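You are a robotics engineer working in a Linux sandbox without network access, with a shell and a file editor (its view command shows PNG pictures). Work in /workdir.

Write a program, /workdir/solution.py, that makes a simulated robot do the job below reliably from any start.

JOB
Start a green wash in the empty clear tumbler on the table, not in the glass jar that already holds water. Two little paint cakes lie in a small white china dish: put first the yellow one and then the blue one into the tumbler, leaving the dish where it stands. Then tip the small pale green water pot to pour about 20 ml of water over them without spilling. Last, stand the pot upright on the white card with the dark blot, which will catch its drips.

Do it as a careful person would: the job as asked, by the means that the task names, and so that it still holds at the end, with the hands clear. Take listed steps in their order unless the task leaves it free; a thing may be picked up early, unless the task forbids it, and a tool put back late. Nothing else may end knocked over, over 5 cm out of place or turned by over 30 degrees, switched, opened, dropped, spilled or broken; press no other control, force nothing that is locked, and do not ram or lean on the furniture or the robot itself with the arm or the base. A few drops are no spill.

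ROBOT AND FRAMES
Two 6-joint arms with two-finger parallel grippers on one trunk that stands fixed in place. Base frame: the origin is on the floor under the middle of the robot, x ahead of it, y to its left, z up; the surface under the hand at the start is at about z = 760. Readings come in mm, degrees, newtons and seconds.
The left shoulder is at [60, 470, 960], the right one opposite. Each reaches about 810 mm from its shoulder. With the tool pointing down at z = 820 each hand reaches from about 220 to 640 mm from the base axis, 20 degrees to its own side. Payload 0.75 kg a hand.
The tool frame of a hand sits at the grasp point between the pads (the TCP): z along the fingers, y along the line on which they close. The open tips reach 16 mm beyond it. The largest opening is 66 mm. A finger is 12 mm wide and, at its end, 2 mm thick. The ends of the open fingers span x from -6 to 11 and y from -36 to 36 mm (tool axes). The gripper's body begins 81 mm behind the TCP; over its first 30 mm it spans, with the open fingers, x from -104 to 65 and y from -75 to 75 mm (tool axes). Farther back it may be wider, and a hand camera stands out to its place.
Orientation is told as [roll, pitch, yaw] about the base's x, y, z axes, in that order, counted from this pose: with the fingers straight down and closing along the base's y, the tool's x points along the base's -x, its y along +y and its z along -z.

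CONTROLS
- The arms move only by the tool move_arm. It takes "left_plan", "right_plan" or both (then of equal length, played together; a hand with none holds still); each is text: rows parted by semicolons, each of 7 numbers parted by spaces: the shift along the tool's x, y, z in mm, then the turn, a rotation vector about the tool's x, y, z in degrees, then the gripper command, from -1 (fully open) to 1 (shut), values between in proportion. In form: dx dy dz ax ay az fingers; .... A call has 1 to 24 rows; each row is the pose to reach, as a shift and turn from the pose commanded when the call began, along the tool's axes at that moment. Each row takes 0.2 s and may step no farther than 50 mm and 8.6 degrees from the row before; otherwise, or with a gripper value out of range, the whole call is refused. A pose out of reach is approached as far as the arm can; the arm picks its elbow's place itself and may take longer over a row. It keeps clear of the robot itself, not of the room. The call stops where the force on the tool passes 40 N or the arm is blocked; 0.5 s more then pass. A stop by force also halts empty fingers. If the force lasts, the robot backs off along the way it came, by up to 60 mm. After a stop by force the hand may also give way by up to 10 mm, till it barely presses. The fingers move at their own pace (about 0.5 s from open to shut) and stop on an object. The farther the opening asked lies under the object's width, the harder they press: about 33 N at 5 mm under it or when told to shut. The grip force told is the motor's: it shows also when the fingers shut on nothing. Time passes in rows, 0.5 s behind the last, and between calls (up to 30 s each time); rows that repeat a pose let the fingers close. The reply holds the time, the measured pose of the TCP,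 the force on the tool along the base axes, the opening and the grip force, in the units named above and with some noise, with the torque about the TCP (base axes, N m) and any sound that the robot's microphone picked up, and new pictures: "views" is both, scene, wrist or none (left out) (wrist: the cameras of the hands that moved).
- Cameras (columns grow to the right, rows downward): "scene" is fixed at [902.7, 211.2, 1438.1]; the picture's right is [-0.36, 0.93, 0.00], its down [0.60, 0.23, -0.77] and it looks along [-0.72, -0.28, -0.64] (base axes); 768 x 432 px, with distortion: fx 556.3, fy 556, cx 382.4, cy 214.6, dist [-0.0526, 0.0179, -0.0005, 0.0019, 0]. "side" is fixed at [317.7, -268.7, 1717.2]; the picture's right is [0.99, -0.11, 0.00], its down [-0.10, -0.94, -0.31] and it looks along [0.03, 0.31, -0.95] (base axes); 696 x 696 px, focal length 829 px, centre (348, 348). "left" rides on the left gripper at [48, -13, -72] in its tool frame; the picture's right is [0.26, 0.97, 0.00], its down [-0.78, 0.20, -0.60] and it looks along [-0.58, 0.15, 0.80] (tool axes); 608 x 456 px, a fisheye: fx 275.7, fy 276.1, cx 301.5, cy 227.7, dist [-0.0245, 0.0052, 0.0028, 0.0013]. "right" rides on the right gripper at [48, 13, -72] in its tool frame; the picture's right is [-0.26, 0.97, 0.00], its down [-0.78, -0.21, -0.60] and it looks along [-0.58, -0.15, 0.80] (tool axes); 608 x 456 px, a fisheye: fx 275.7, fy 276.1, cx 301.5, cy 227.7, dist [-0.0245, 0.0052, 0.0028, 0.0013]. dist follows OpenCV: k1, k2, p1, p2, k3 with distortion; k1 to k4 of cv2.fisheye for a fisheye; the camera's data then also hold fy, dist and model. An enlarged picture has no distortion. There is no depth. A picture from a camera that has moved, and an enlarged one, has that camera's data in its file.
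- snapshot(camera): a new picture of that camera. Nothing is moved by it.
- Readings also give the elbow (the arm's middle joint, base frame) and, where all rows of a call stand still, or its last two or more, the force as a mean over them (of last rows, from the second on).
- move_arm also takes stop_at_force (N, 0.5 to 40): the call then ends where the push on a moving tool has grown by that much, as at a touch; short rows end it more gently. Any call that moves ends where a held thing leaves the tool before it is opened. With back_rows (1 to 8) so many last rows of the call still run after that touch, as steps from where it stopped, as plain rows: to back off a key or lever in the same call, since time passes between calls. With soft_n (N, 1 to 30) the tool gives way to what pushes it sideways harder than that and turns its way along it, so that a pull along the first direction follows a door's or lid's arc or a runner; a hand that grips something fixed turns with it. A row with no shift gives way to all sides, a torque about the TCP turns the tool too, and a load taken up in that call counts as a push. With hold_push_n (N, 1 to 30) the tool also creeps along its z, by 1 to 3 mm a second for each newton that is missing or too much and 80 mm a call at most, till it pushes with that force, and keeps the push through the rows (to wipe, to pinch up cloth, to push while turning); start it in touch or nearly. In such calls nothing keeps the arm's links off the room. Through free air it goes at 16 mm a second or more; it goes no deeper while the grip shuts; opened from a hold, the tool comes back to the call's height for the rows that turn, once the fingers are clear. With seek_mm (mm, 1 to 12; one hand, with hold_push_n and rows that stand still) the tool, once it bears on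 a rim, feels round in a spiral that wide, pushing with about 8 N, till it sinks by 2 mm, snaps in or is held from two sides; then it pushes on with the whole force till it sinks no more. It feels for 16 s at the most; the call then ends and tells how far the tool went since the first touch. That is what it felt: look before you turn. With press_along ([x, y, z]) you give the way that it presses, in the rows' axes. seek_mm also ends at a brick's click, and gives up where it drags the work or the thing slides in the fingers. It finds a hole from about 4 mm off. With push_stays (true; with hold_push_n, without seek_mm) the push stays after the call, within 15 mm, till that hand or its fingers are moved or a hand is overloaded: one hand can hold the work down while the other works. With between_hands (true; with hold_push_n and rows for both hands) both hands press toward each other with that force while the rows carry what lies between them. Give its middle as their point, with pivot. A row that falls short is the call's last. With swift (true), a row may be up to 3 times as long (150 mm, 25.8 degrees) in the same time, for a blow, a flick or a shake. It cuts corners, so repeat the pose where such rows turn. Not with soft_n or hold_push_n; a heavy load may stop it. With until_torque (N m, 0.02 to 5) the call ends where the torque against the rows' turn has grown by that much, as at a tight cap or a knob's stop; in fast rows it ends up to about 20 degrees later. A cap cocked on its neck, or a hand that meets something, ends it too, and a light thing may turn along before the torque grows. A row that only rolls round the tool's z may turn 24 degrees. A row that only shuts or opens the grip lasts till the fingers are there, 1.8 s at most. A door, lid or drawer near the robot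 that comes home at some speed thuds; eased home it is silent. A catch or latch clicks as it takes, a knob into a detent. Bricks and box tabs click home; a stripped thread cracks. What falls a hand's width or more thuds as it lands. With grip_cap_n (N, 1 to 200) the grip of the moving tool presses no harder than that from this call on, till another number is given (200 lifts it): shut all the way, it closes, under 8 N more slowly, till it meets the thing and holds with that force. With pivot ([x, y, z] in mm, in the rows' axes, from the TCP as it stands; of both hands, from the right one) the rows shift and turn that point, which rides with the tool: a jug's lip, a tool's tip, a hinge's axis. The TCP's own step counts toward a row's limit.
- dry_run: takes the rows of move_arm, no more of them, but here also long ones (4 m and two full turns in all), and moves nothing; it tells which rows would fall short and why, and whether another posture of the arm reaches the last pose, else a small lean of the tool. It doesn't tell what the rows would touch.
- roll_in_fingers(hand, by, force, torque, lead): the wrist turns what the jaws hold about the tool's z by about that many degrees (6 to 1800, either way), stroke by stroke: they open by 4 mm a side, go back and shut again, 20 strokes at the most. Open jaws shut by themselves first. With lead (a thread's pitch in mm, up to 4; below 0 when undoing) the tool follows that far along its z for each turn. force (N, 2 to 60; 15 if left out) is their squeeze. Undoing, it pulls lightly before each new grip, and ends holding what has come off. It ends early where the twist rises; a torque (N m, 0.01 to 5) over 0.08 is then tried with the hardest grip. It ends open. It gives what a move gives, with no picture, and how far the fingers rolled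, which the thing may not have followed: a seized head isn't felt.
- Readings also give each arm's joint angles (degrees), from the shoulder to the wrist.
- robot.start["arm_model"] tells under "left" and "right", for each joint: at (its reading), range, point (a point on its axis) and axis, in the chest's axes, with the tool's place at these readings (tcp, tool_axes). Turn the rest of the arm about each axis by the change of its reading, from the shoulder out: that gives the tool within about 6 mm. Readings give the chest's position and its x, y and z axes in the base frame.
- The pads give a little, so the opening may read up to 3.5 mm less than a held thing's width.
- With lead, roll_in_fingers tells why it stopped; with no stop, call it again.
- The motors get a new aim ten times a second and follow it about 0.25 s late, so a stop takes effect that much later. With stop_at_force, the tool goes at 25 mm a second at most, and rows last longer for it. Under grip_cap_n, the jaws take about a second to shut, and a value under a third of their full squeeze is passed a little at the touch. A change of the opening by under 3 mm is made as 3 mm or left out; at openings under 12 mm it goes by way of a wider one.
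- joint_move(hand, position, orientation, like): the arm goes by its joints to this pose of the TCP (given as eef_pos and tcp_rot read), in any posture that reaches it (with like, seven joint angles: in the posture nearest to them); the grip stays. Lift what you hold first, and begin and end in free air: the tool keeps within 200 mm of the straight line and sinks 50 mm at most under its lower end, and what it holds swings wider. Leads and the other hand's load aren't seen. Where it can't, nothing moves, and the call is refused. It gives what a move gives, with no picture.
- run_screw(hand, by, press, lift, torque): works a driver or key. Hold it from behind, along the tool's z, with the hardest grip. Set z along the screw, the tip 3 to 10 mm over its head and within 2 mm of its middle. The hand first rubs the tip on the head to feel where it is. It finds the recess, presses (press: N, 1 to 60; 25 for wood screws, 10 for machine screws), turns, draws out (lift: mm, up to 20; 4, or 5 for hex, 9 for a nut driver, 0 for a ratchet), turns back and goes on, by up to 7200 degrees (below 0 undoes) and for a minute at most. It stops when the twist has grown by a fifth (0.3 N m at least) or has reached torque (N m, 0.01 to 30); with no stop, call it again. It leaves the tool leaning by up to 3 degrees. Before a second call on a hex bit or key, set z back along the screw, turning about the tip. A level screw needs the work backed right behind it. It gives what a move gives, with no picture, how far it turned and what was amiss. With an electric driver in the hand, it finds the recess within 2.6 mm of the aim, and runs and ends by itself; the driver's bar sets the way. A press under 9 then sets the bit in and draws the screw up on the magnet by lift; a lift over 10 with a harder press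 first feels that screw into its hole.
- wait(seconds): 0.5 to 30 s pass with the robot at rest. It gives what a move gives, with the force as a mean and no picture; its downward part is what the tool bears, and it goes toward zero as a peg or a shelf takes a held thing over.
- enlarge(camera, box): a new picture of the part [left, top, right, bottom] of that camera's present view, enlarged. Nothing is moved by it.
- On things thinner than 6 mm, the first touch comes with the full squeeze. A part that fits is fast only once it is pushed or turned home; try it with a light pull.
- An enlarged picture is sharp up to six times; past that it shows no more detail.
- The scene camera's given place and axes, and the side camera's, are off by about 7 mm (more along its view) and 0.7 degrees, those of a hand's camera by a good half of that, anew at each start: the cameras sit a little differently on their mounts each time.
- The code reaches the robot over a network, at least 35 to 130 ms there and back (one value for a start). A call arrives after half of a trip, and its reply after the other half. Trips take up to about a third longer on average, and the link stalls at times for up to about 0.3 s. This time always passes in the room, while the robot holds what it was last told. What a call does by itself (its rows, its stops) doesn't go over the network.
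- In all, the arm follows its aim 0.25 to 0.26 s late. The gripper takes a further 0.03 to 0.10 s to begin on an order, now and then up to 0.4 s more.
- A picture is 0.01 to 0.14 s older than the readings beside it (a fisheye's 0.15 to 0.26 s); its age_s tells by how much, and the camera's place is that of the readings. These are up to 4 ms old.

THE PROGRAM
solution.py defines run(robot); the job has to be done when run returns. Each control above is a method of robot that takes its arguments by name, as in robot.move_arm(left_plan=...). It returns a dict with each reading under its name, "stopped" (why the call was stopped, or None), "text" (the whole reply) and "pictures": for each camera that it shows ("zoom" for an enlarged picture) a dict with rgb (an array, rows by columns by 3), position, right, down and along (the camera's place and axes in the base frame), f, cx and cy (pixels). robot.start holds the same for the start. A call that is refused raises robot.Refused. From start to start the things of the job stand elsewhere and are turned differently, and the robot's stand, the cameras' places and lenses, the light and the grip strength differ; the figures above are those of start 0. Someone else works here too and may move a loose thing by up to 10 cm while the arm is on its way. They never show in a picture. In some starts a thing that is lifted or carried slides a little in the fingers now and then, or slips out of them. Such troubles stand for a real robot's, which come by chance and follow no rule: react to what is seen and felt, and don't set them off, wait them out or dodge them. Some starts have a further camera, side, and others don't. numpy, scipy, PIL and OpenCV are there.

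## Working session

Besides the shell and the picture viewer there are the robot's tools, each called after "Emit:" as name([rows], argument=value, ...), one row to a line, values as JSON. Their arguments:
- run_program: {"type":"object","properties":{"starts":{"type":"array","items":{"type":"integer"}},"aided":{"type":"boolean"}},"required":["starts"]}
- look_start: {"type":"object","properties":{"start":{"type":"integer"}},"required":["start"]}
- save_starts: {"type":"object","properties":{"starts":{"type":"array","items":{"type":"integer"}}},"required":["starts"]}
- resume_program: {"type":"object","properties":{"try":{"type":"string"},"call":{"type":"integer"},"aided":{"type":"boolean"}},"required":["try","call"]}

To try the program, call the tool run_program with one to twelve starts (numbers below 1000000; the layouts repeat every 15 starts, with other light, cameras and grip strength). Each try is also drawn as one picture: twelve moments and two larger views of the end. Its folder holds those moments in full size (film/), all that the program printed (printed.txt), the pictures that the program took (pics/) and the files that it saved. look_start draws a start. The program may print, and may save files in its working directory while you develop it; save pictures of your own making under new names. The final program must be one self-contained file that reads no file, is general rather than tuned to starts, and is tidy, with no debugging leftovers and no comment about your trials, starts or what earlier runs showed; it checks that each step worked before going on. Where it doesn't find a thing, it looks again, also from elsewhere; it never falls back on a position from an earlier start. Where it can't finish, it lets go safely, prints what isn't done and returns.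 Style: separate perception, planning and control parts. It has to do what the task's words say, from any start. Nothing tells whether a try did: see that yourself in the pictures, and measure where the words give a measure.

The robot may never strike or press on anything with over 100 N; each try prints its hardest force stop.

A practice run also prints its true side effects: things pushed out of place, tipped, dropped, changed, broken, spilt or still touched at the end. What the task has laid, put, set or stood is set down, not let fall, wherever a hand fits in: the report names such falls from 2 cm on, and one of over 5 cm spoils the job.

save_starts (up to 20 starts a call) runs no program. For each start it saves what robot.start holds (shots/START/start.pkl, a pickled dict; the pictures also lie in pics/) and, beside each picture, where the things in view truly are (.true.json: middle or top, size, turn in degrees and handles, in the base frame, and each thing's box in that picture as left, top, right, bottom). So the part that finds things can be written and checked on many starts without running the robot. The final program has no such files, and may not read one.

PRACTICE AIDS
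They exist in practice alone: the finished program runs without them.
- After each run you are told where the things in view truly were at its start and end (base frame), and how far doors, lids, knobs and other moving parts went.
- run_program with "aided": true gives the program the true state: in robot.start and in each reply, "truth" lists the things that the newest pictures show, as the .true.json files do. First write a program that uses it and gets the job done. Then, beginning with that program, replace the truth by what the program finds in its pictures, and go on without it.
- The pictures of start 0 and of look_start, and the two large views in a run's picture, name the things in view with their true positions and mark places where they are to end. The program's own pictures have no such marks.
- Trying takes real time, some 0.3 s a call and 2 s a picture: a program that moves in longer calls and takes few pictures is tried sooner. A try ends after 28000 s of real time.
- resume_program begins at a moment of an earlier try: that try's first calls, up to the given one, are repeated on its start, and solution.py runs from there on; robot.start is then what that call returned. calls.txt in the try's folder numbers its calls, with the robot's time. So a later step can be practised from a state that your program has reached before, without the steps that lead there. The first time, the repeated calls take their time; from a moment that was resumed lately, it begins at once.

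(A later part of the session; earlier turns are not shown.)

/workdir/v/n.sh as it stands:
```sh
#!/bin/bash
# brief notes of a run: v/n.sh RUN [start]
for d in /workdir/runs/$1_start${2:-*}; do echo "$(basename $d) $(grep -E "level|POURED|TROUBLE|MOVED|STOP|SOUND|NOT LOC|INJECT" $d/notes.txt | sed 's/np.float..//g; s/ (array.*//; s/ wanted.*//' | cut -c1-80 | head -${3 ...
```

Emit:
run_program(starts=[16,17,19,21,22,24,25,26,27,28,29,18])

```text
start 16: the program ran to its end; ended at 417 s after 213 calls; force stops 0; side effects: none; picture: runs/037_start16/film.png
truly, at the start (base frame, mm): lemon yellow cake middle [520.0, 201.0, 768.0], turned -90.0 degrees; spare rinsing glass middle [419.0, 74.0, 806.0], turned 163.0 degrees; cobalt blue cake middle [530.0, 190.0, 776.0], turned -92.0 degrees; celadon water pot middle [530.0, -172.0, 787.0], turned -67.0 degrees; blotted card middle [411.0, -115.0, 761.0], turned 119.0 degrees; china tinting dish middle [525.0, 200.0, 772.0], turned -90.0 degrees
truly, at the end (base frame, mm): lemon yellow cake middle [416.0, 78.0, 776.0], turned -48.0 degrees; spare rinsing glass middle [419.0, 74.0, 806.0], turned 164.0 degrees; cobalt blue cake middle [416.0, 77.0, 784.0], turned 132.0 degrees; celadon water pot middle [409.0, -110.0, 789.0], turned -53.0 degrees; blotted card middle [411.0, -115.0, 761.0], turned 119.0 degrees
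truly, parts that move: right ribbon tab turns from 0 (shut) to 50 (open) degrees: -1 at the start, -1 to -1 on the way, -1 at the end; embosser lever turns from 0 (shut) to 50 (open) degrees: -0 at the start, -0 to -0 on the way, -0 at the end; embossing die slides from 0 (shut) to 12 (open) mm: 0 at the start, 0 to 0 on the way, 0 at the end
Trying again: the yellow cake has slipped from the fingers.
Done: both cakes and about 20 ml of water are in the tumbler, and the pot is on the card.

start 17: the program ran to its end; ended at 394 s after 198 calls; force stops 0; side effects: none; picture: runs/037_start17/film.png
truly, at the start (base frame, mm): lemon yellow cake middle [370.0, 151.0, 768.0], turned -90.0 degrees; spare rinsing glass middle [338.0, 45.0, 806.0], turned -76.0 degrees; cobalt blue cake middle [380.0, 140.0, 776.0], turned -92.0 degrees; celadon water pot middle [440.0, -54.0, 787.0], turned -117.0 degrees; blotted card middle [351.0, -229.0, 761.0], turned 147.0 degrees; china tinting dish middle [375.0, 150.0, 772.0], turned -90.0 degrees; quill pen middle [534.0, 189.0, 763.0], turned -91.0 degrees
truly, at the end (base frame, mm): lemon yellow cake middle [339.0, 53.0, 776.0], turned -64.0 degrees; spare rinsing glass middle [338.0, 45.0, 806.0], turned -76.0 degrees; cobalt blue cake middle [344.0, 50.0, 788.0], turned 119.0 degrees; celadon water pot middle [350.0, -227.0, 789.0], turned -116.0 degrees; blotted card middle [351.0, -229.0, 761.0], turned 147.0 degrees; embosser lever middle [567.0, -460.0, 969.0], turned to -0.0 degrees (shut 0.0, open 50.0); watercolour block middle [532.0, 485.0, 765.0], turned -87.0 degrees; embossing die middle [632.0, -460.0, 817.0], slid to 0.0 (shut 0.0, open 12.0)
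truly, parts that move: right ribbon tab turns from 0 (shut) to 50 (open) degrees: -1 at the start, -1 to -1 on the way, -1 at the end; embosser lever turns from 0 (shut) to 50 (open) degrees: -0 at the start, -0 to -0 on the way, -0 at the end; embossing die slides from 0 (shut) to 12 (open) mm: 0 at the start, 0 to 0 on the way, 0 at the end; brass hook turns from 0 (shut) to 80 (open) degrees: -0 at the start, -0 to -0 on the way, -0 at the end; left ribbon tab turns from 0 (shut) to 50 (open) degrees: -0 at the start, -0 to -0 on the way, -0 at the end
Trying again: the blue cake has slipped from the fingers.
Done: both cakes and about 21 ml of water are in the tumbler, and the pot is on the card.

start 19: the program ran to its end; ended at 433 s after 213 calls; force stops 0; side effects: none; picture: runs/037_start19/film.png
truly, at the start (base frame, mm): lemon yellow cake middle [470.0, 201.0, 768.0], turned -90.0 degrees; spare rinsing glass middle [539.0, 85.0, 806.0], turned 69.0 degrees; cobalt blue cake middle [481.0, 190.0, 776.0], turned -92.0 degrees; celadon water pot middle [511.0, -57.0, 787.0], turned -82.0 degrees; blotted card middle [417.0, -103.0, 761.0], turned -112.0 degrees; china tinting dish middle [475.0, 200.0, 772.0], turned -90.0 degrees
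truly, at the end (base frame, mm): lemon yellow cake middle [524.0, 94.0, 776.0], turned -28.0 degrees; spare rinsing glass middle [539.0, 85.0, 806.0], turned 69.0 degrees; cobalt blue cake middle [553.0, 74.0, 776.0], turned 142.0 degrees; celadon water pot middle [418.0, -100.0, 789.0], turned -83.0 degrees; blotted card middle [417.0, -103.0, 761.0], turned -112.0 degrees; embosser lever middle [667.0, -410.0, 969.0], turned to -0.0 degrees (shut 0.0, open 50.0)
truly, parts that move: right ribbon tab turns from 0 (shut) to 50 (open) degrees: -1 at the start, -1 to -1 on the way, -1 at the end; embosser lever turns from 0 (shut) to 50 (open) degrees: -0 at the start, -0 to -0 on the way, -0 at the end; embossing die slides from 0 (shut) to 12 (open) mm: 0 at the start, 0 to 0 on the way, 0 at the end; left ribbon tab turns from 0 (shut) to 50 (open) degrees: -0 at the start, -0 to -0 on the way, -0 at the end; brass hook turns from 0 (shut) to 80 (open) degrees: -0 at the start, -0 to -0 on the way, -0 at the end
Trying again: the card is out of reach with this grip.
Done: both cakes and about 21 ml of water are in the tumbler, and the pot is on the card.

start 21: the program ran to its end; ended at 451 s after 235 calls; force stops 0; side effects: none; picture: runs/037_start21/film.png
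truly, at the start (base frame, mm): lemon yellow cake middle [420.0, 201.0, 768.0], turned -90.0 degrees; spare rinsing glass middle [451.0, 80.0, 806.0], turned 120.0 degrees; cobalt blue cake middle [431.0, 190.0, 776.0], turned -92.0 degrees; celadon water pot middle [492.0, -29.0, 787.0], turned -85.0 degrees; blotted card middle [343.0, -131.0, 761.0], turned 143.0 degrees; china tinting dish middle [425.0, 200.0, 772.0], turned -90.0 degrees
truly, at the end (base frame, mm): lemon yellow cake middle [444.0, 83.0, 776.0], turned -74.0 degrees; spare rinsing glass middle [451.0, 80.0, 806.0], turned 120.0 degrees; cobalt blue cake middle [443.0, 81.0, 784.0], turned 140.0 degrees; celadon water pot middle [345.0, -130.0, 789.0], turned -83.0 degrees; blotted card middle [343.0, -131.0, 761.0], turned 143.0 degrees; embosser lever middle [617.0, -410.0, 969.0], turned to -0.0 degrees (shut 0.0, open 50.0); china tinting dish middle [426.0, 199.0, 772.0], turned -89.0 degrees; watercolour block middle [582.0, 535.0, 765.0], turned -87.0 degrees
truly, parts that move: brass hook turns from 0 (shut) to 80 (open) degrees: -0 at the start, -0 to -0 on the way, -0 at the end; embosser lever turns from 0 (shut) to 50 (open) degrees: -0 at the start, -0 to -0 on the way, -0 at the end; embossing die slides from 0 (shut) to 12 (open) mm: 0 at the start, 0 to 0 on the way, 0 at the end; colour box drawer slides from 0 (shut) to 110 (open) mm: 0 at the start, 0 to 0 on the way, 0 at the end; left ribbon tab turns from 0 (shut) to 50 (open) degrees: -0 at the start, -0 to -0 on the way, -0 at the end; right ribbon tab turns from 0 (shut) to 50 (open) degrees: -1 at the start, -1 to -1 on the way, -1 at the end; colour box lid turns from 0 (shut) to 100 (open) degrees: -0 at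 the start, -0 to -0 on the way, -0 at the end; brass drawer pull turns from 0 (shut) to 85 (open) degrees: 0 at the start, 0 to 0 on the way, 0 at the end
Trying again: the yellow cake has slipped from the fingers.
Trying again: the tumbler is out of reach with this grip.
Done: both cakes and about 21 ml of water are in the tumbler, and the pot is on the card.

start 22: the program ran to its end; ended at 351 s after 172 calls; force stops 0; side effects: none; picture: runs/037_start22/film.png
truly, at the start (base frame, mm): lemon yellow cake middle [420.0, 201.0, 768.0], turned -90.0 degrees; spare rinsing glass middle [484.0, 50.0, 806.0], turned -140.0 degrees; cobalt blue cake middle [431.0, 190.0, 776.0], turned -92.0 degrees; celadon water pot middle [489.0, -167.0, 787.0], turned -155.0 degrees; blotted card middle [320.0, -171.0, 761.0], turned -130.0 degrees; china tinting dish middle [425.0, 200.0, 772.0], turned -90.0 degrees; trial card middle [600.0, -135.0, 761.0], turned -94.0 degrees; quill pen middle [584.0, 239.0, 763.0], turned -91.0 degrees; embosser lever middle [617.0, -410.0, 969.0], turned to -0.0 degrees (shut 0.0, open 50.0); brown pencil stub middle [596.0, 233.0, 762.0], turned -92.0 degrees; fine red brush middle [609.0, 239.0, 761.0], turned -91.0 degrees; dip pen middle [625.0, 228.0, 764.0], turned -90.0 degrees
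truly, at the end (base frame, mm): lemon yellow cake middle [484.0, 46.0, 776.0], turned -46.0 degrees; spare rinsing glass middle [484.0, 50.0, 806.0], turned -140.0 degrees; cobalt blue cake middle [497.0, 56.0, 776.0], turned 137.0 degrees; celadon water pot middle [320.0, -170.0, 789.0], turned -139.0 degrees; blotted card middle [320.0, -171.0, 761.0], turned -130.0 degrees; embosser lever middle [617.0, -410.0, 969.0], turned to -0.0 degrees (shut 0.0, open 50.0); china tinting dish middle [426.0, 199.0, 772.0], turned -88.0 degrees; watercolour block middle [582.0, 535.0, 765.0], turned -87.0 degrees
truly, parts that move: embosser lever turns from 0 (shut) to 50 (open) degrees: -0 at the start, -0 to -0 on the way, -0 at the end; right ribbon tab turns from 0 (shut) to 50 (open) degrees: -1 at the start, -1 to -1 on the way, -1 at the end; embossing die slides from 0 (shut) to 12 (open) mm: 0 at the start, 0 to 0 on the way, 0 at the end; left ribbon tab turns from 0 (shut) to 50 (open) degrees: -0 at the start, -0 to -0 on the way, -0 at the end
Trying again: the blue cake has slipped from the fingers.
Done: both cakes and about 21 ml of water are in the tumbler, and the pot is on the card.

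start 24: the program ran to its end; ended at 491 s after 244 calls; force stops 0; side effects: none; picture: runs/037_start24/film.png
truly, at the start (base frame, mm): lemon yellow cake middle [470.0, 151.0, 768.0], turned -90.0 degrees; spare rinsing glass middle [400.0, -14.0, 806.0], turned -40.0 degrees; cobalt blue cake middle [480.0, 140.0, 776.0], turned -92.0 degrees; celadon water pot middle [479.0, -122.0, 787.0], turned 24.0 degrees; blotted card middle [372.0, -177.0, 761.0], turned 60.0 degrees; china tinting dish middle [475.0, 150.0, 772.0], turned -90.0 degrees; trial card middle [590.0, -185.0, 761.0], turned -94.0 degrees; supply drawer middle [532.0, -150.0, 665.0], slid to 0.0 (shut 0.0, open 320.0)
truly, at the end (base frame, mm): lemon yellow cake middle [402.0, -18.0, 776.0], turned 133.0 degrees; spare rinsing glass middle [400.0, -14.0, 806.0], turned -40.0 degrees; cobalt blue cake middle [414.0, -5.0, 776.0], turned -51.0 degrees; celadon water pot middle [374.0, -177.0, 789.0], turned 40.0 degrees; blotted card middle [372.0, -177.0, 761.0], turned 60.0 degrees; embosser lever middle [667.0, -460.0, 969.0], turned to -0.0 degrees (shut 0.0, open 50.0)
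truly, parts that move: supply drawer slides from 0 (shut) to 320 (open) mm: 0 at the start, 0 to 0 on the way, 0 at the end; right ribbon tab turns from 0 (shut) to 50 (open) degrees: -1 at the start, -1 to -1 on the way, -1 at the end; embosser lever turns from 0 (shut) to 50 (open) degrees: -0 at the start, -0 to -0 on the way, -0 at the end; left ribbon tab turns from 0 (shut) to 50 (open) degrees: -0 at the start, -0 to -0 on the way, -0 at the end
Done: both cakes and about 20 ml of water are in the tumbler, and the pot is on the card.

start 25: the program ran to its end; ended at 411 s after 209 calls; force stops 0; side effects: none; picture: runs/037_start25/film.png
truly, at the start (base frame, mm): lemon yellow cake middle [520.0, 201.0, 768.0], turned -90.0 degrees; spare rinsing glass middle [407.0, 10.0, 806.0], turned -27.0 degrees; cobalt blue cake middle [530.0, 190.0, 776.0], turned -92.0 degrees; celadon water pot middle [536.0, -143.0, 787.0], turned 55.0 degrees; blotted card middle [403.0, -120.0, 761.0], turned -171.0 degrees; china tinting dish middle [525.0, 200.0, 772.0], turned -90.0 degrees
truly, at the end (base frame, mm): lemon yellow cake middle [401.0, 20.0, 776.0], turned -144.0 degrees; spare rinsing glass middle [407.0, 10.0, 806.0], turned -27.0 degrees; cobalt blue cake middle [411.0, 5.0, 780.0], turned -53.0 degrees; celadon water pot middle [403.0, -119.0, 789.0], turned 73.0 degrees; blotted card middle [403.0, -120.0, 761.0], turned -171.0 degrees
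truly, parts that move: right ribbon tab turns from 0 (shut) to 50 (open) degrees: -1 at the start, -1 to -1 on the way, -1 at the end; supply drawer slides from 0 (shut) to 320 (open) mm: 0 at the start, 0 to 0 on the way, 0 at the end; embosser lever turns from 0 (shut) to 50 (open) degrees: -0 at the start, -0 to -0 on the way, -0 at the end; left ribbon tab turns from 0 (shut) to 50 (open) degrees: -0 at the start, -0 to -0 on the way, -0 at the end; embossing die slides from 0 (shut) to 12 (open) mm: 0 at the start, 0 to 0 on the way, 0 at the end
Trying again: the yellow cake has slipped from the fingers.
Trying again: the card has been moved.
Done: both cakes and about 20 ml of water are in the tumbler, and the pot is on the card.

start 26: the program ran to its end; ended at 586 s after 294 calls; force stops 0; side effects: none; picture: runs/037_start26/film.png
truly, at the start (base frame, mm): lemon yellow cake middle [470.0, 151.0, 768.0], turned -90.0 degrees; spare rinsing glass middle [487.0, -1.0, 806.0], turned 67.0 degrees; cobalt blue cake middle [480.0, 140.0, 776.0], turned -92.0 degrees; celadon water pot middle [542.0, -132.0, 787.0], turned -138.0 degrees; blotted card middle [399.0, -224.0, 761.0], turned 3.0 degrees; china tinting dish middle [475.0, 150.0, 772.0], turned -90.0 degrees
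truly, at the end (base frame, mm): lemon yellow cake middle [483.0, 1.0, 784.0], turned -88.0 degrees; spare rinsing glass middle [487.0, -1.0, 806.0], turned 67.0 degrees; cobalt blue cake middle [494.0, -18.0, 776.0], turned -63.0 degrees; celadon water pot middle [398.0, -221.0, 789.0], turned -93.0 degrees; blotted card middle [399.0, -224.0, 761.0], turned 3.0 degrees; embosser lever middle [667.0, -460.0, 969.0], turned to -0.0 degrees (shut 0.0, open 50.0)
truly, parts that move: right ribbon tab turns from 0 (shut) to 50 (open) degrees: -1 at the start, -1 to -1 on the way, -1 at the end; embosser lever turns from 0 (shut) to 50 (open) degrees: -0 at the start, -0 to -0 on the way, -0 at the end; left ribbon tab turns from 0 (shut) to 50 (open) degrees: -0 at the start, -0 to -0 on the way, -0 at the end; embossing die slides from 0 (shut) to 12 (open) mm: 0 at the start, 0 to 0 on the way, 0 at the end
Trying again: the tumbler is out of reach with this grip.
Trying again: the tumbler is out of reach with this grip.
Trying again: the card is out of reach with this grip.
Done: both cakes and about 28 ml of water are in the tumbler, and the pot is on the card.

start 27: the program ran to its end; ended at 352 s after 173 calls; force stops 0; side effects: none; picture: runs/037_start27/film.png
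truly, at the start (base frame, mm): lemon yellow cake middle [470.0, 151.0, 768.0], turned -90.0 degrees; spare rinsing glass middle [354.0, 78.0, 806.0], turned 122.0 degrees; cobalt blue cake middle [481.0, 140.0, 776.0], turned -92.0 degrees; celadon water pot middle [461.0, -47.0, 787.0], turned -78.0 degrees; blotted card middle [395.0, -182.0, 761.0], turned -162.0 degrees; china tinting dish middle [475.0, 150.0, 772.0], turned -90.0 degrees; quill pen middle [634.0, 189.0, 763.0], turned -91.0 degrees; brown pencil stub middle [646.0, 183.0, 762.0], turned -92.0 degrees; trial card middle [586.0, -185.0, 761.0], turned -94.0 degrees; fine red brush middle [659.0, 189.0, 761.0], turned -91.0 degrees
truly, at the end (base frame, mm): lemon yellow cake middle [352.0, 77.0, 776.0], turned 131.0 degrees; spare rinsing glass middle [354.0, 78.0, 806.0], turned 122.0 degrees; cobalt blue cake middle [356.0, 96.0, 781.0], turned -121.0 degrees; celadon water pot middle [396.0, -182.0, 789.0], turned -75.0 degrees; blotted card middle [395.0, -182.0, 761.0], turned -162.0 degrees; embosser lever middle [667.0, -460.0, 969.0], turned to -0.0 degrees (shut 0.0, open 50.0)
truly, parts that move: embosser lever turns from 0 (shut) to 50 (open) degrees: -0 at the start, -0 to -0 on the way, -0 at the end; left ribbon tab turns from 0 (shut) to 50 (open) degrees: -0 at the start, -0 to -0 on the way, -0 at the end; right ribbon tab turns from 0 (shut) to 50 (open) degrees: -1 at the start, -1 to -1 on the way, -1 at the end; embossing die slides from 0 (shut) to 12 (open) mm: 0 at the start, 0 to 0 on the way, 0 at the end
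Trying again: the yellow cake has slipped from the fingers.
Done: both cakes and about 20 ml of water are in the tumbler, and the pot is on the card.

start 28: the program ran to its end; ended at 382 s after 199 calls; force stops 0; side effects: dropper jug tipped; spilled 28 ml or g; something was spilt; picture: runs/037_start28/film.png
truly, at the start (base frame, mm): lemon yellow cake middle [420.0, 201.0, 768.0], turned -90.0 degrees; spare rinsing glass middle [470.0, 67.0, 806.0], turned 87.0 degrees; cobalt blue cake middle [430.0, 190.0, 776.0], turned -92.0 degrees; celadon water pot middle [487.0, -86.0, 787.0], turned -178.0 degrees; blotted card middle [329.0, -6.0, 761.0], turned 97.0 degrees; china tinting dish middle [425.0, 200.0, 772.0], turned -90.0 degrees; quill pen middle [584.0, 239.0, 763.0], turned -91.0 degrees
truly, at the end (base frame, mm): lemon yellow cake middle [464.0, 72.0, 776.0], turned -44.0 degrees; spare rinsing glass middle [470.0, 67.0, 806.0], turned 87.0 degrees; cobalt blue cake middle [462.0, 69.0, 784.0], turned 111.0 degrees; celadon water pot middle [463.0, -106.0, 784.0], turned 174.0 degrees; blotted card middle [329.0, -6.0, 761.0], turned 97.0 degrees; embosser lever middle [617.0, -410.0, 969.0], turned to -0.0 degrees (shut 0.0, open 50.0); china tinting dish middle [426.0, 199.0, 772.0], turned -88.0 degrees; watercolour block middle [582.0, 535.0, 765.0], turned -87.0 degrees
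truly, parts that move: right ribbon tab turns from 0 (shut) to 50 (open) degrees: -1 at the start, -1 to -1 on the way, -1 at the end; embosser lever turns from 0 (shut) to 50 (open) degrees: -0 at the start, -0 to -0 on the way, -0 at the end; embossing die slides from 0 (shut) to 12 (open) mm: 0 at the start, 0 to 0 on the way, 0 at the end; left ribbon tab turns from 0 (shut) to 50 (open) degrees: -0 at the start, -0 to -0 on the way, -0 at the end; brass hook turns from 0 (shut) to 80 (open) degrees: -0 at the start, -0 to -0 on the way, -0 at the end
Trying again: the pot has slipped from the fingers.
Trying again: the pot is not made out.
Trying again: the pot is not made out.
Trying again: the pot is not made out.
Trying again: the pot is not made out.
Not done: pour the water; stand the pot on the card; take the hands away (the pot is not made out).

start 29: the program ran to its end; ended at 377 s after 188 calls; force stops 0; side effects: none; picture: runs/037_start29/film.png
truly, at the start (base frame, mm): lemon yellow cake middle [370.0, 151.0, 768.0], turned -90.0 degrees; spare rinsing glass middle [337.0, 39.0, 806.0], turned -178.0 degrees; cobalt blue cake middle [380.0, 140.0, 776.0], turned -92.0 degrees; celadon water pot middle [418.0, -74.0, 787.0], turned 123.0 degrees; blotted card middle [284.0, -89.0, 761.0], turned -21.0 degrees; china tinting dish middle [375.0, 150.0, 772.0], turned -90.0 degrees; quill pen middle [534.0, 189.0, 763.0], turned -91.0 degrees; brown pencil stub middle [546.0, 183.0, 762.0], turned -92.0 degrees
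truly, at the end (base frame, mm): lemon yellow cake middle [337.0, 45.0, 776.0], turned -18.0 degrees; spare rinsing glass middle [337.0, 39.0, 806.0], turned -178.0 degrees; cobalt blue cake middle [333.0, 42.0, 784.0], turned -58.0 degrees; celadon water pot middle [286.0, -87.0, 789.0], turned 137.0 degrees; blotted card middle [284.0, -89.0, 761.0], turned -21.0 degrees; embosser lever middle [567.0, -460.0, 969.0], turned to -0.0 degrees (shut 0.0, open 50.0); embossing die middle [632.0, -460.0, 817.0], slid to 0.0 (shut 0.0, open 12.0)
truly, parts that move: embosser lever turns from 0 (shut) to 50 (open) degrees: -0 at the start, -0 to -0 on the way, -0 at the end; embossing die slides from 0 (shut) to 12 (open) mm: 0 at the start, 0 to 0 on the way, 0 at the end; right ribbon tab turns from 0 (shut) to 50 (open) degrees: -1 at the start, -1 to -1 on the way, -1 at the end; left ribbon tab turns from 0 (shut) to 50 (open) degrees: -0 at the start, -0 to -0 on the way, -0 at the end; brass hook turns from 0 (shut) to 80 (open) degrees: -0 at the start, -0 to -0 on the way, -0 at the end
Done: both cakes and about 21 ml of water are in the tumbler, and the pot is on the card.

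start 18: the program ran to its end; ended at 521 s after 258 calls; force stops 0; side effects: none; picture: runs/037_start18/film.png
truly, at the start (base frame, mm): lemon yellow cake middle [370.0, 351.0, 768.0], turned -90.0 degrees; spare rinsing glass middle [286.0, 230.0, 806.0], turned -23.0 degrees; cobalt blue cake middle [380.0, 340.0, 776.0], turned -92.0 degrees; celadon water pot middle [438.0, 167.0, 787.0], turned 112.0 degrees; blotted card middle [304.0, 30.0, 761.0], turned 27.0 degrees; embosser lever middle [567.0, -260.0, 969.0], turned to -0.0 degrees (shut 0.0, open 50.0); embossing die middle [632.0, -260.0, 817.0], slid to 0.0 (shut 0.0, open 12.0); china tinting dish middle [375.0, 350.0, 772.0], turned -90.0 degrees
truly, at the end (base frame, mm): lemon yellow cake middle [281.0, 235.0, 776.0], turned -48.0 degrees; spare rinsing glass middle [286.0, 230.0, 806.0], turned -23.0 degrees; cobalt blue cake middle [279.0, 231.0, 784.0], turned -48.0 degrees; celadon water pot middle [307.0, 31.0, 789.0], turned 97.0 degrees; blotted card middle [304.0, 30.0, 761.0], turned 27.0 degrees; china tinting dish middle [375.0, 350.0, 772.0], turned -90.0 degrees; embosser lever middle [567.0, -260.0, 969.0], turned to -0.0 degrees (shut 0.0, open 50.0); quill pen middle [534.0, 389.0, 763.0], turned -91.0 degrees; brown pencil stub middle [546.0, 383.0, 762.0], turned -92.0 degrees; fine red brush middle [559.0, 389.0, 761.0], turned -91.0 degrees; dip pen middle [575.0, 378.0, 764.0], turned -90.0 degrees
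truly, parts that move: embosser lever turns from 0 (shut) to 50 (open) degrees: -0 at the start, -0 to -0 on the way, -0 at the end; embossing die slides from 0 (shut) to 12 (open) mm: 0 at the start, 0 to 0 on the way, 0 at the end; right ribbon tab turns from 0 (shut) to 50 (open) degrees: -1 at the start, -1 to -1 on the way, -1 at the end; left ribbon tab turns from 0 (shut) to 50 (open) degrees: -0 at the start, -0 to -0 on the way, -0 at the end; brass hook turns from 0 (shut) to 80 (open) degrees: -0 at the start, -0 to -0 on the way, -0 at the end
Trying again: the tumbler is out of reach with this grip.
Trying again: the tumbler is not made out.
Trying again: the tumbler is not made out.
Done: both cakes and about 20 ml of water are in the tumbler, and the pot is on the card.
```

```bash
cd /workdir; v/n.sh 037; sed -n '/===== pour/,$p' runs/037_start26/notes.txt | grep -v "glide\|rim\|open" | sed 's/np.float..//g' | cut -c1-150 | sed -n 1,40p
```

```text
037_start16 [56/23] INJECT drop at [486.47 148.29 884.69];[57/23] SOUND heard: thud;[59/23] TROUBLE the yellow cake has slipped from the fingers;[129/56] level 34.23;[151/75] level 14.18;[151/75] POURED 20.05 left 14.18;
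037_start17 [25/14] INJECT drop at [381.68 139.86 789.2 ];[28/14] TROUBLE the blue cake has slipped from the fingers;[118/54] level 35.39;[138/73] level 13.96;[138/73] POURED 21.43 left 13.96;
037_start18 [87/46] level 35.68;[104/55] TROUBLE the tumbler is out of reach with this grip;[108/58] level 35.54;[123/72] TROUBLE the tumbler is not made out;[132/81] TROUBLE the tumbler is not made out;[159/94] level 35.39;[178/113] level 15.73;[178/113] POURED 19.66 left 15.73;
037_start19 [103/46] level 33.21;[124/65] level 12.62;[124/65] POURED 20.59 left 12.62;[133/69] TROUBLE the card is out of reach with this grip;
037_start21 [50/23] INJECT drop at [423.05 199.58 819.64];[53/23] TROUBLE the yellow cake has slipped from the fingers;[123/56] level 33.94;[140/65] TROUBLE the tumbler is out of reach with this grip;[145/68] level 33.79;[166/87] level 12.51;[166/87] POURED 21.28 left 12.51;
037_start22 [26/14] INJECT drop at [462.32 182.79 800.7 ];[30/15] TROUBLE the blue cake has slipped from the fingers;[95/46] level 34.95;[115/65] level 14.28;[115/65] POURED 20.67 left 14.28;
037_start24 [156/68] level 35.24;[179/87] level 14.8;[179/87] POURED 20.44 left 14.8;
037_start25 [51/23] INJECT drop at [441.49  55.04 880.65];[52/23] SOUND heard: thud;[54/23] TROUBLE the yellow cake has slipped from the fingers;[118/56] level 35.68;[141/75] level 15.94;[141/75] POURED 19.74 left 15.94;[144/80] MOVED card [ 398.64 -120.92] [ 421.64 -117.92];[144/80] TROUBLE the card has been moved;
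037_start26 [101/46] level 33.79;[119/55] TROUBLE the tumbler is out of reach with this grip;[124/58] level 33.79;[147/77] level 26.61;[147/77] POURED 7.18 left 26.61;[157/81] TROUBLE the tumbler is out of reach with this grip;[162/84] level 27.11;[185/103] level 6.77;[185/103] POURED 27.52 left 6.77;[194/107] TROUBLE the card is out of reach with this grip;
037_start27 [52/25] INJECT drop at [353.28  77.7  871.53];[55/25] TROUBLE the yellow cake has slipped from the fingers;[95/47] level 35.24;[116/66] level 15.38;[116/66] POURED 19.87 left 15.38;
037_start28 [100/46] level 34.66;[111/54] INJECT drop at [475.51 -46.67 813.95];[115/56] TROUBLE the pot has slipped from the fingers;[122/58] MOVED pot [450.71  -9.89] [ 468.71 -106.89];[122/60] TROUBLE the pot is not made out;[126/64] TROUBLE the pot is not made out;[145/75] TROUBLE the pot is not made out;[149/79] TROUBLE the pot is not made out;[153/83] TROUBLE the pot is not made out;
037_start29 [90/46] level 35.83;[110/65] level 18.45;[110/65] POURED 17.38 left 18.45;[123/79] level 14.96;[123/79] POURED 20.86 left 14.96;[135/90] MOVED card [285.12 -86.66] [ 279.12 -104.66];
[98/43] ===== pour clock 243.8 cpu 72.4
[101/46] pot [ 543.5  -129.59  760.  ] tilt 0.0 sup 0.81 from guess [ 0.54 -0.78  0.  ] 0.0
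[101/46] level 33.79 (array([27.66,  0.  , -0.01]), 31, 31, (0.03))
[104/49] pot [ 543.94 -129.46  760.  ] tilt 0.0 sup 0.95 from guess [0.44 0.13 0.  ] 0.0
[106/51] pot [ 543.52 -130.06  760.  ] tilt 0.0 sup 0.97 from guess [-0.42 -0.6   0.  ] 0.0
[108/51] shut 46.2 tips [ 547.67 -120.21  777.42]
[110/54] pot [ 542.28 -129.    794.75] tilt 0.85 sup 0.84 from guess [ 0.54 -1.02  0.82] 0.86
[110/54] plan set down [ 546.18 -119.95  896.86] [369.08  10.25 896.45] [369.08  10.25 776.45]
[119/55] TROUBLE the tumbler is out of reach with this grip
[121/55] RECOVERED
[124/58] pot [369.64  -0.38 760.  ] tilt 0.0 sup 0.91 from guess [-0.43 -0.85  0.  ] 0.0
[124/58] level 33.79 (array([27.71, -0.  ,  0.  ]), 30, 30, (0.05))
[127/61] pot [368.76  -0.92 760.  ] tilt 0.0 sup 0.97 from guess [-0.89 -0.54  0.  ] 0.0
[129/63] pot [368.78  -0.48 760.  ] tilt 0.0 sup 0.94 from guess [0.03 0.44 0.  ] 0.0
[132/63] shut 46.0 tips [370.77 -11.16 777.8 ]
[134/66] pot [370.23  -0.91 796.18] tilt 0.05 sup 0.9 from guess [1.64 1.29 0.83] 0.13
[136/69] pot [456.43  72.47 795.36] tilt 9.19 sup 0.79 from guess [ 2.13 -0.3  -5.  ] 8.92
[137/69] tip ((-62.94489133688295), 1, 0.08) to 0 got 0.13 lip [457.6   96.78 906.35] clock 356.5
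[138/71] pot [461.6   76.21 853.64] tilt 1.19 sup 0.85 from guess [0.07 0.61 0.22] 0.18
[139/71] tip ((-62.94489133688295), 1, 0.08) to 42.3 got 41.93 lip [472.7    3.14 895.77] clock 364.4
[140/73] pot [524.9   -8.58 866.97] tilt 40.22 sup 0.92 from guess [ 1.05  0.03 -1.27] 4.35
[142/73] tip ((-62.94489133688295), 1, 0.08) to 78.12 got 61.38 lip [482.1   13.54 885.05] clock 373.9
[143/75] pot [509.4  -38.16 878.7 ] tilt 61.49 sup 0.91 from guess [-0.09 -0.34 -0.2 ] 0.4
[146/75] tip ((-62.94489133688295), 1, 0.08) to 0 got 0.2 lip [447.74  95.5  908.8 ] clock 392.1
[147/77] pot [457.57  77.3  854.51] tilt 1.28 sup 0.89 from guess [ 0.76 -0.65  0.05] 0.07
[147/77] level 26.61 (array([22.76, -0.01,  0.  ]), 24, 24, (0.03))
[147/77] POURED 7.18 left 26.61 wanted 20.0
[148/80] pot [457.91  77.66 855.06] tilt 1.14 sup 0.94 from guess [-0.29  0.85  0.21] 0.11
[148/80] plan set down [462.09  67.36 900.95] [372.81 -10.23 900.74] [372.81 -10.23 780.74]
[157/81] TROUBLE the tumbler is out of reach with this grip
[159/81] RECOVERED
[162/84] pot [368.89   0.82 760.  ] tilt 0.0 sup 0.9 from guess [-1.3   0.63  0.  ] 0.0
[162/84] level 27.11 (array([23.1 , -0.01, -0.01]), 33, 33, (0.05))
[165/87] pot [368.31   0.63 760.  ] tilt 0.0 sup 0.99 from guess [-0.58 -0.19  0.  ] 0.0
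[167/89] pot [368.58   0.89 760.  ] tilt 0.0 sup 0.91 from guess [0.27 0.26 0.  ] 0.0
[171/89] shut 47.0 tips [368.14  -8.32 775.86]
[173/92] pot [368.85   1.26 795.18] tilt 0.15 sup 0.89 from guess [ 0.65 -1.16 -0.01] 0.25
[175/95] pot [459.55  76.62 799.49] tilt 0.35 sup 0.95 from guess [-0.58  0.38  0.13] 0.72
[176/95] tip ((-62.8884867276253), 1, 0.24) to 0 got 0.1 lip [455.31  54.   906.48] clock 462.9
[177/97] pot [460.15  76.28 851.81] tilt 0.3 sup 0.96 from guess [-0.1  -0.05  0.02] 0.07
```

```bash
cd /workdir && grep -h -i "STOP" runs/0{16,17,21,23,28}_start*/notes.txt runs/0{17,21,23,28}_start*/printed.txt 2>/dev/null | cut -c1-200 | sort | uniq -c | head -5; for s in 21 18; do echo == $s; sed -n '/===== pour/,$p' runs/037_start$s/notes.txt | grep -v "glide\|open" | sed 's/np.float..//g' | cut -c1-150 | sed -n 5,$([ $s = 21 ] && echo 9 || echo 32)p; done
```

```text
      1 0 clock 414.9 h 118 gap 0.0 pot-tcp [  28.2  -13.2 -125.3] 90 stopped in row 10 (right hand): the held thing left the tool; the commanded pose is now the measured one
      1 419.0 [468.1, -139.6, 867.7] 0.0 25.7 [{'centre': [469.0, -125.0, 787.0], 'size': [48.0, 47.0, 55.0], 'tilt': 0}] stopped in row 3 (right hand): the held thing left the tool; the commanded pose is now
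      1 ['stopped', 'text', 'clock', 'left_eef_pos', 'left_tcp_rot', 'left_wrist_force', 'left_mean force', 'left_ft_torque', 'left_finger_gap', 'left_gripper_force', 'left_joint angles', 'left_elbow', 'right
      1 [174/95] STOP stopped in row 9 (right hand): the held thing left the tool; the commanded pose is now the measured one
      1 [174/95] TROUBLE the right arm was stopped: stopped in row 9 (right hand): the held thing left the tool; the commanded pose is now the measured one
== 21
[128/61] pot [490.14 -28.3  760.  ] tilt 0.0 sup 0.97 from guess [-0.21 -0.3   0.  ] 0.0
[130/61] shut 47.0 tips [492.86 -18.38 776.54]
[132/64] pot [490.87 -29.97 768.79] tilt 0.8 sup 0.94 from guess [  0.44  -2.   -25.2 ] 0.76
[132/64] plan set down [490.44 -20.51 839.89] [378.78   0.08 839.62] [378.78   0.08 801.62]
[140/65] TROUBLE the tumbler is out of reach with this grip
== 18
[91/51] pot [440.06 163.8  760.  ] tilt 0.0 sup 0.9 from guess [-0.06 -0.19  0.  ] 0.0
[93/51] shut 45.9 tips [433.21 157.8  777.94]
[95/54] pot [441.43 161.49 763.34] tilt 2.43 sup 0.86 from guess [  1.1    0.99 -33.44] 2.21
[95/54] plan set down [433.99 157.24 850.01] [424.66  77.27 849.65] [424.66  77.27 811.65]
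[104/55] TROUBLE the tumbler is out of reach with this grip
[106/55] RECOVERED
[108/58] pot [429.94  76.4  760.  ] tilt 0.0 sup 0.88 from guess [ 0.3  -3.29  0.  ] 0.0
[108/58] level 35.54 (array([28.9,  0. ,  0. ]), 30, 30, (0.04))
[110/61] pot [429.65  76.48 760.  ] tilt 0.0 sup 0.97 from guess [-0.29  0.08  0.  ] 0.0
[112/63] pot [429.66  76.42 760.  ] tilt 0.0 sup 0.95 from guess [ 0.01 -0.06  0.  ] 0.0
[115/63] shut 46.5 tips [422.79  69.12 777.38]
[117/66] pot [429.37  77.21 793.97] tilt 0.96 sup 0.79 from guess [ 0.31 -0.59 -0.65] 0.71
[119/69] pot [353.4  273.96 802.4 ] tilt 1.5 sup 0.8 from guess [-0.12  0.46  0.32] 0.16
[120/69] tip ((-135.09109056024036), 1, 0.08) to 0 got 0.14 lip [334.34 288.07 906.53] clock 322.2
[121/70] rim dark_line [288.23 226.85] 38.41 0.58
[121/71] pot [353.02 279.51 851.01] tilt 0.94 sup 0.77 from guess [-0.16 -0.16 -0.11] 0.52
[122/71] tip ((-135.09109056024036), 1, 0.08) to 40.82 got 40.5 lip [283.04 241.07 899.25] clock 328.8
[123/72] rim dark_line [288.06 227.12] 38.68 0.38
[123/72] TROUBLE the tumbler is not made out
[124/72] tip ((-135.09109056024036), 1, 0.08) to 0 got 0.42 lip [336.06 291.86 906.99] clock 335.9
[125/72] RECOVERED
[126/75] pot [353.19 277.25 852.48] tilt 0.43 sup 0.78 from guess [0.02 0.14 0.1 ] 0.06
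[128/78] pot [350.68 277.66 800.53] tilt 0.86 sup 0.78 from guess [ 0.16  0.   -0.15] 0.34
[129/78] tip ((-134.91960459789829), 1, 0.08) to 0 got 0.2 lip [343.55 259.85 905.45] clock 346.6
[130/79] rim dark_line [288.15 226.61] 38.59 0.62
[130/80] pot [353.16 280.26 850.56] tilt 0.99 sup 0.77 from guess [-0.34  0.02  0.03] 0.42
[131/80] tip ((-134.91960459789829), 1, 0.08) to 40.82 got 40.48 lip [282.99 240.54 899.87] clock 353.4
[132/81] rim dark_line [288.11 227.11] 38.69 0.4
```

```bash
cd /workdir && ls && wc -l src/*.py dev/*.py && cat mk.sh
```

```text
dev
mk.sh
mont.py
old
pics
runs
shots
solution.py
src
start0
tab.py
v
   125 src/a_geom.py
   283 src/b_view.py
   104 src/c_edge.py
   163 src/d_things.py
    98 src/e_cake.py
   132 src/f_pot.py
    97 src/g_room.py
   128 src/h_arm.py
   104 src/i_clear.py
   262 src/j_plan.py
   223 src/k_ctrl.py
   178 src/m_bench.py
   175 src/n_cakes.py
   208 src/o_pot.py
    24 src/p_run.py
    84 dev/base.py
    61 dev/dbg.py
    19 dev/e1.py
    29 dev/e2.py
    29 dev/e3.py
    14 dev/e4.py
    26 dev/e5.py
    17 dev/e6.py
    11 dev/e7.py
    29 dev/e8.py
    32 dev/hull.py
    35 dev/inj.py
    45 dev/kin.py
     9 dev/layouts.py
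    37 dev/load.py
     9 dev/mont.py
    13 dev/p1.py
    11 dev/p2.py
     8 dev/p3.py
    19 dev/plot.py
    48 dev/reg.py
    11 dev/state.py
    18 dev/t1.py
     2 dev/t2.py
    14 dev/t3.py
    17 dev/t4.py
    15 dev/x1.py
    28 dev/x2.py
    25 dev/x3.py
  3019 total
#!/bin/bash
cd /workdir; cat "$@" > solution.py
```

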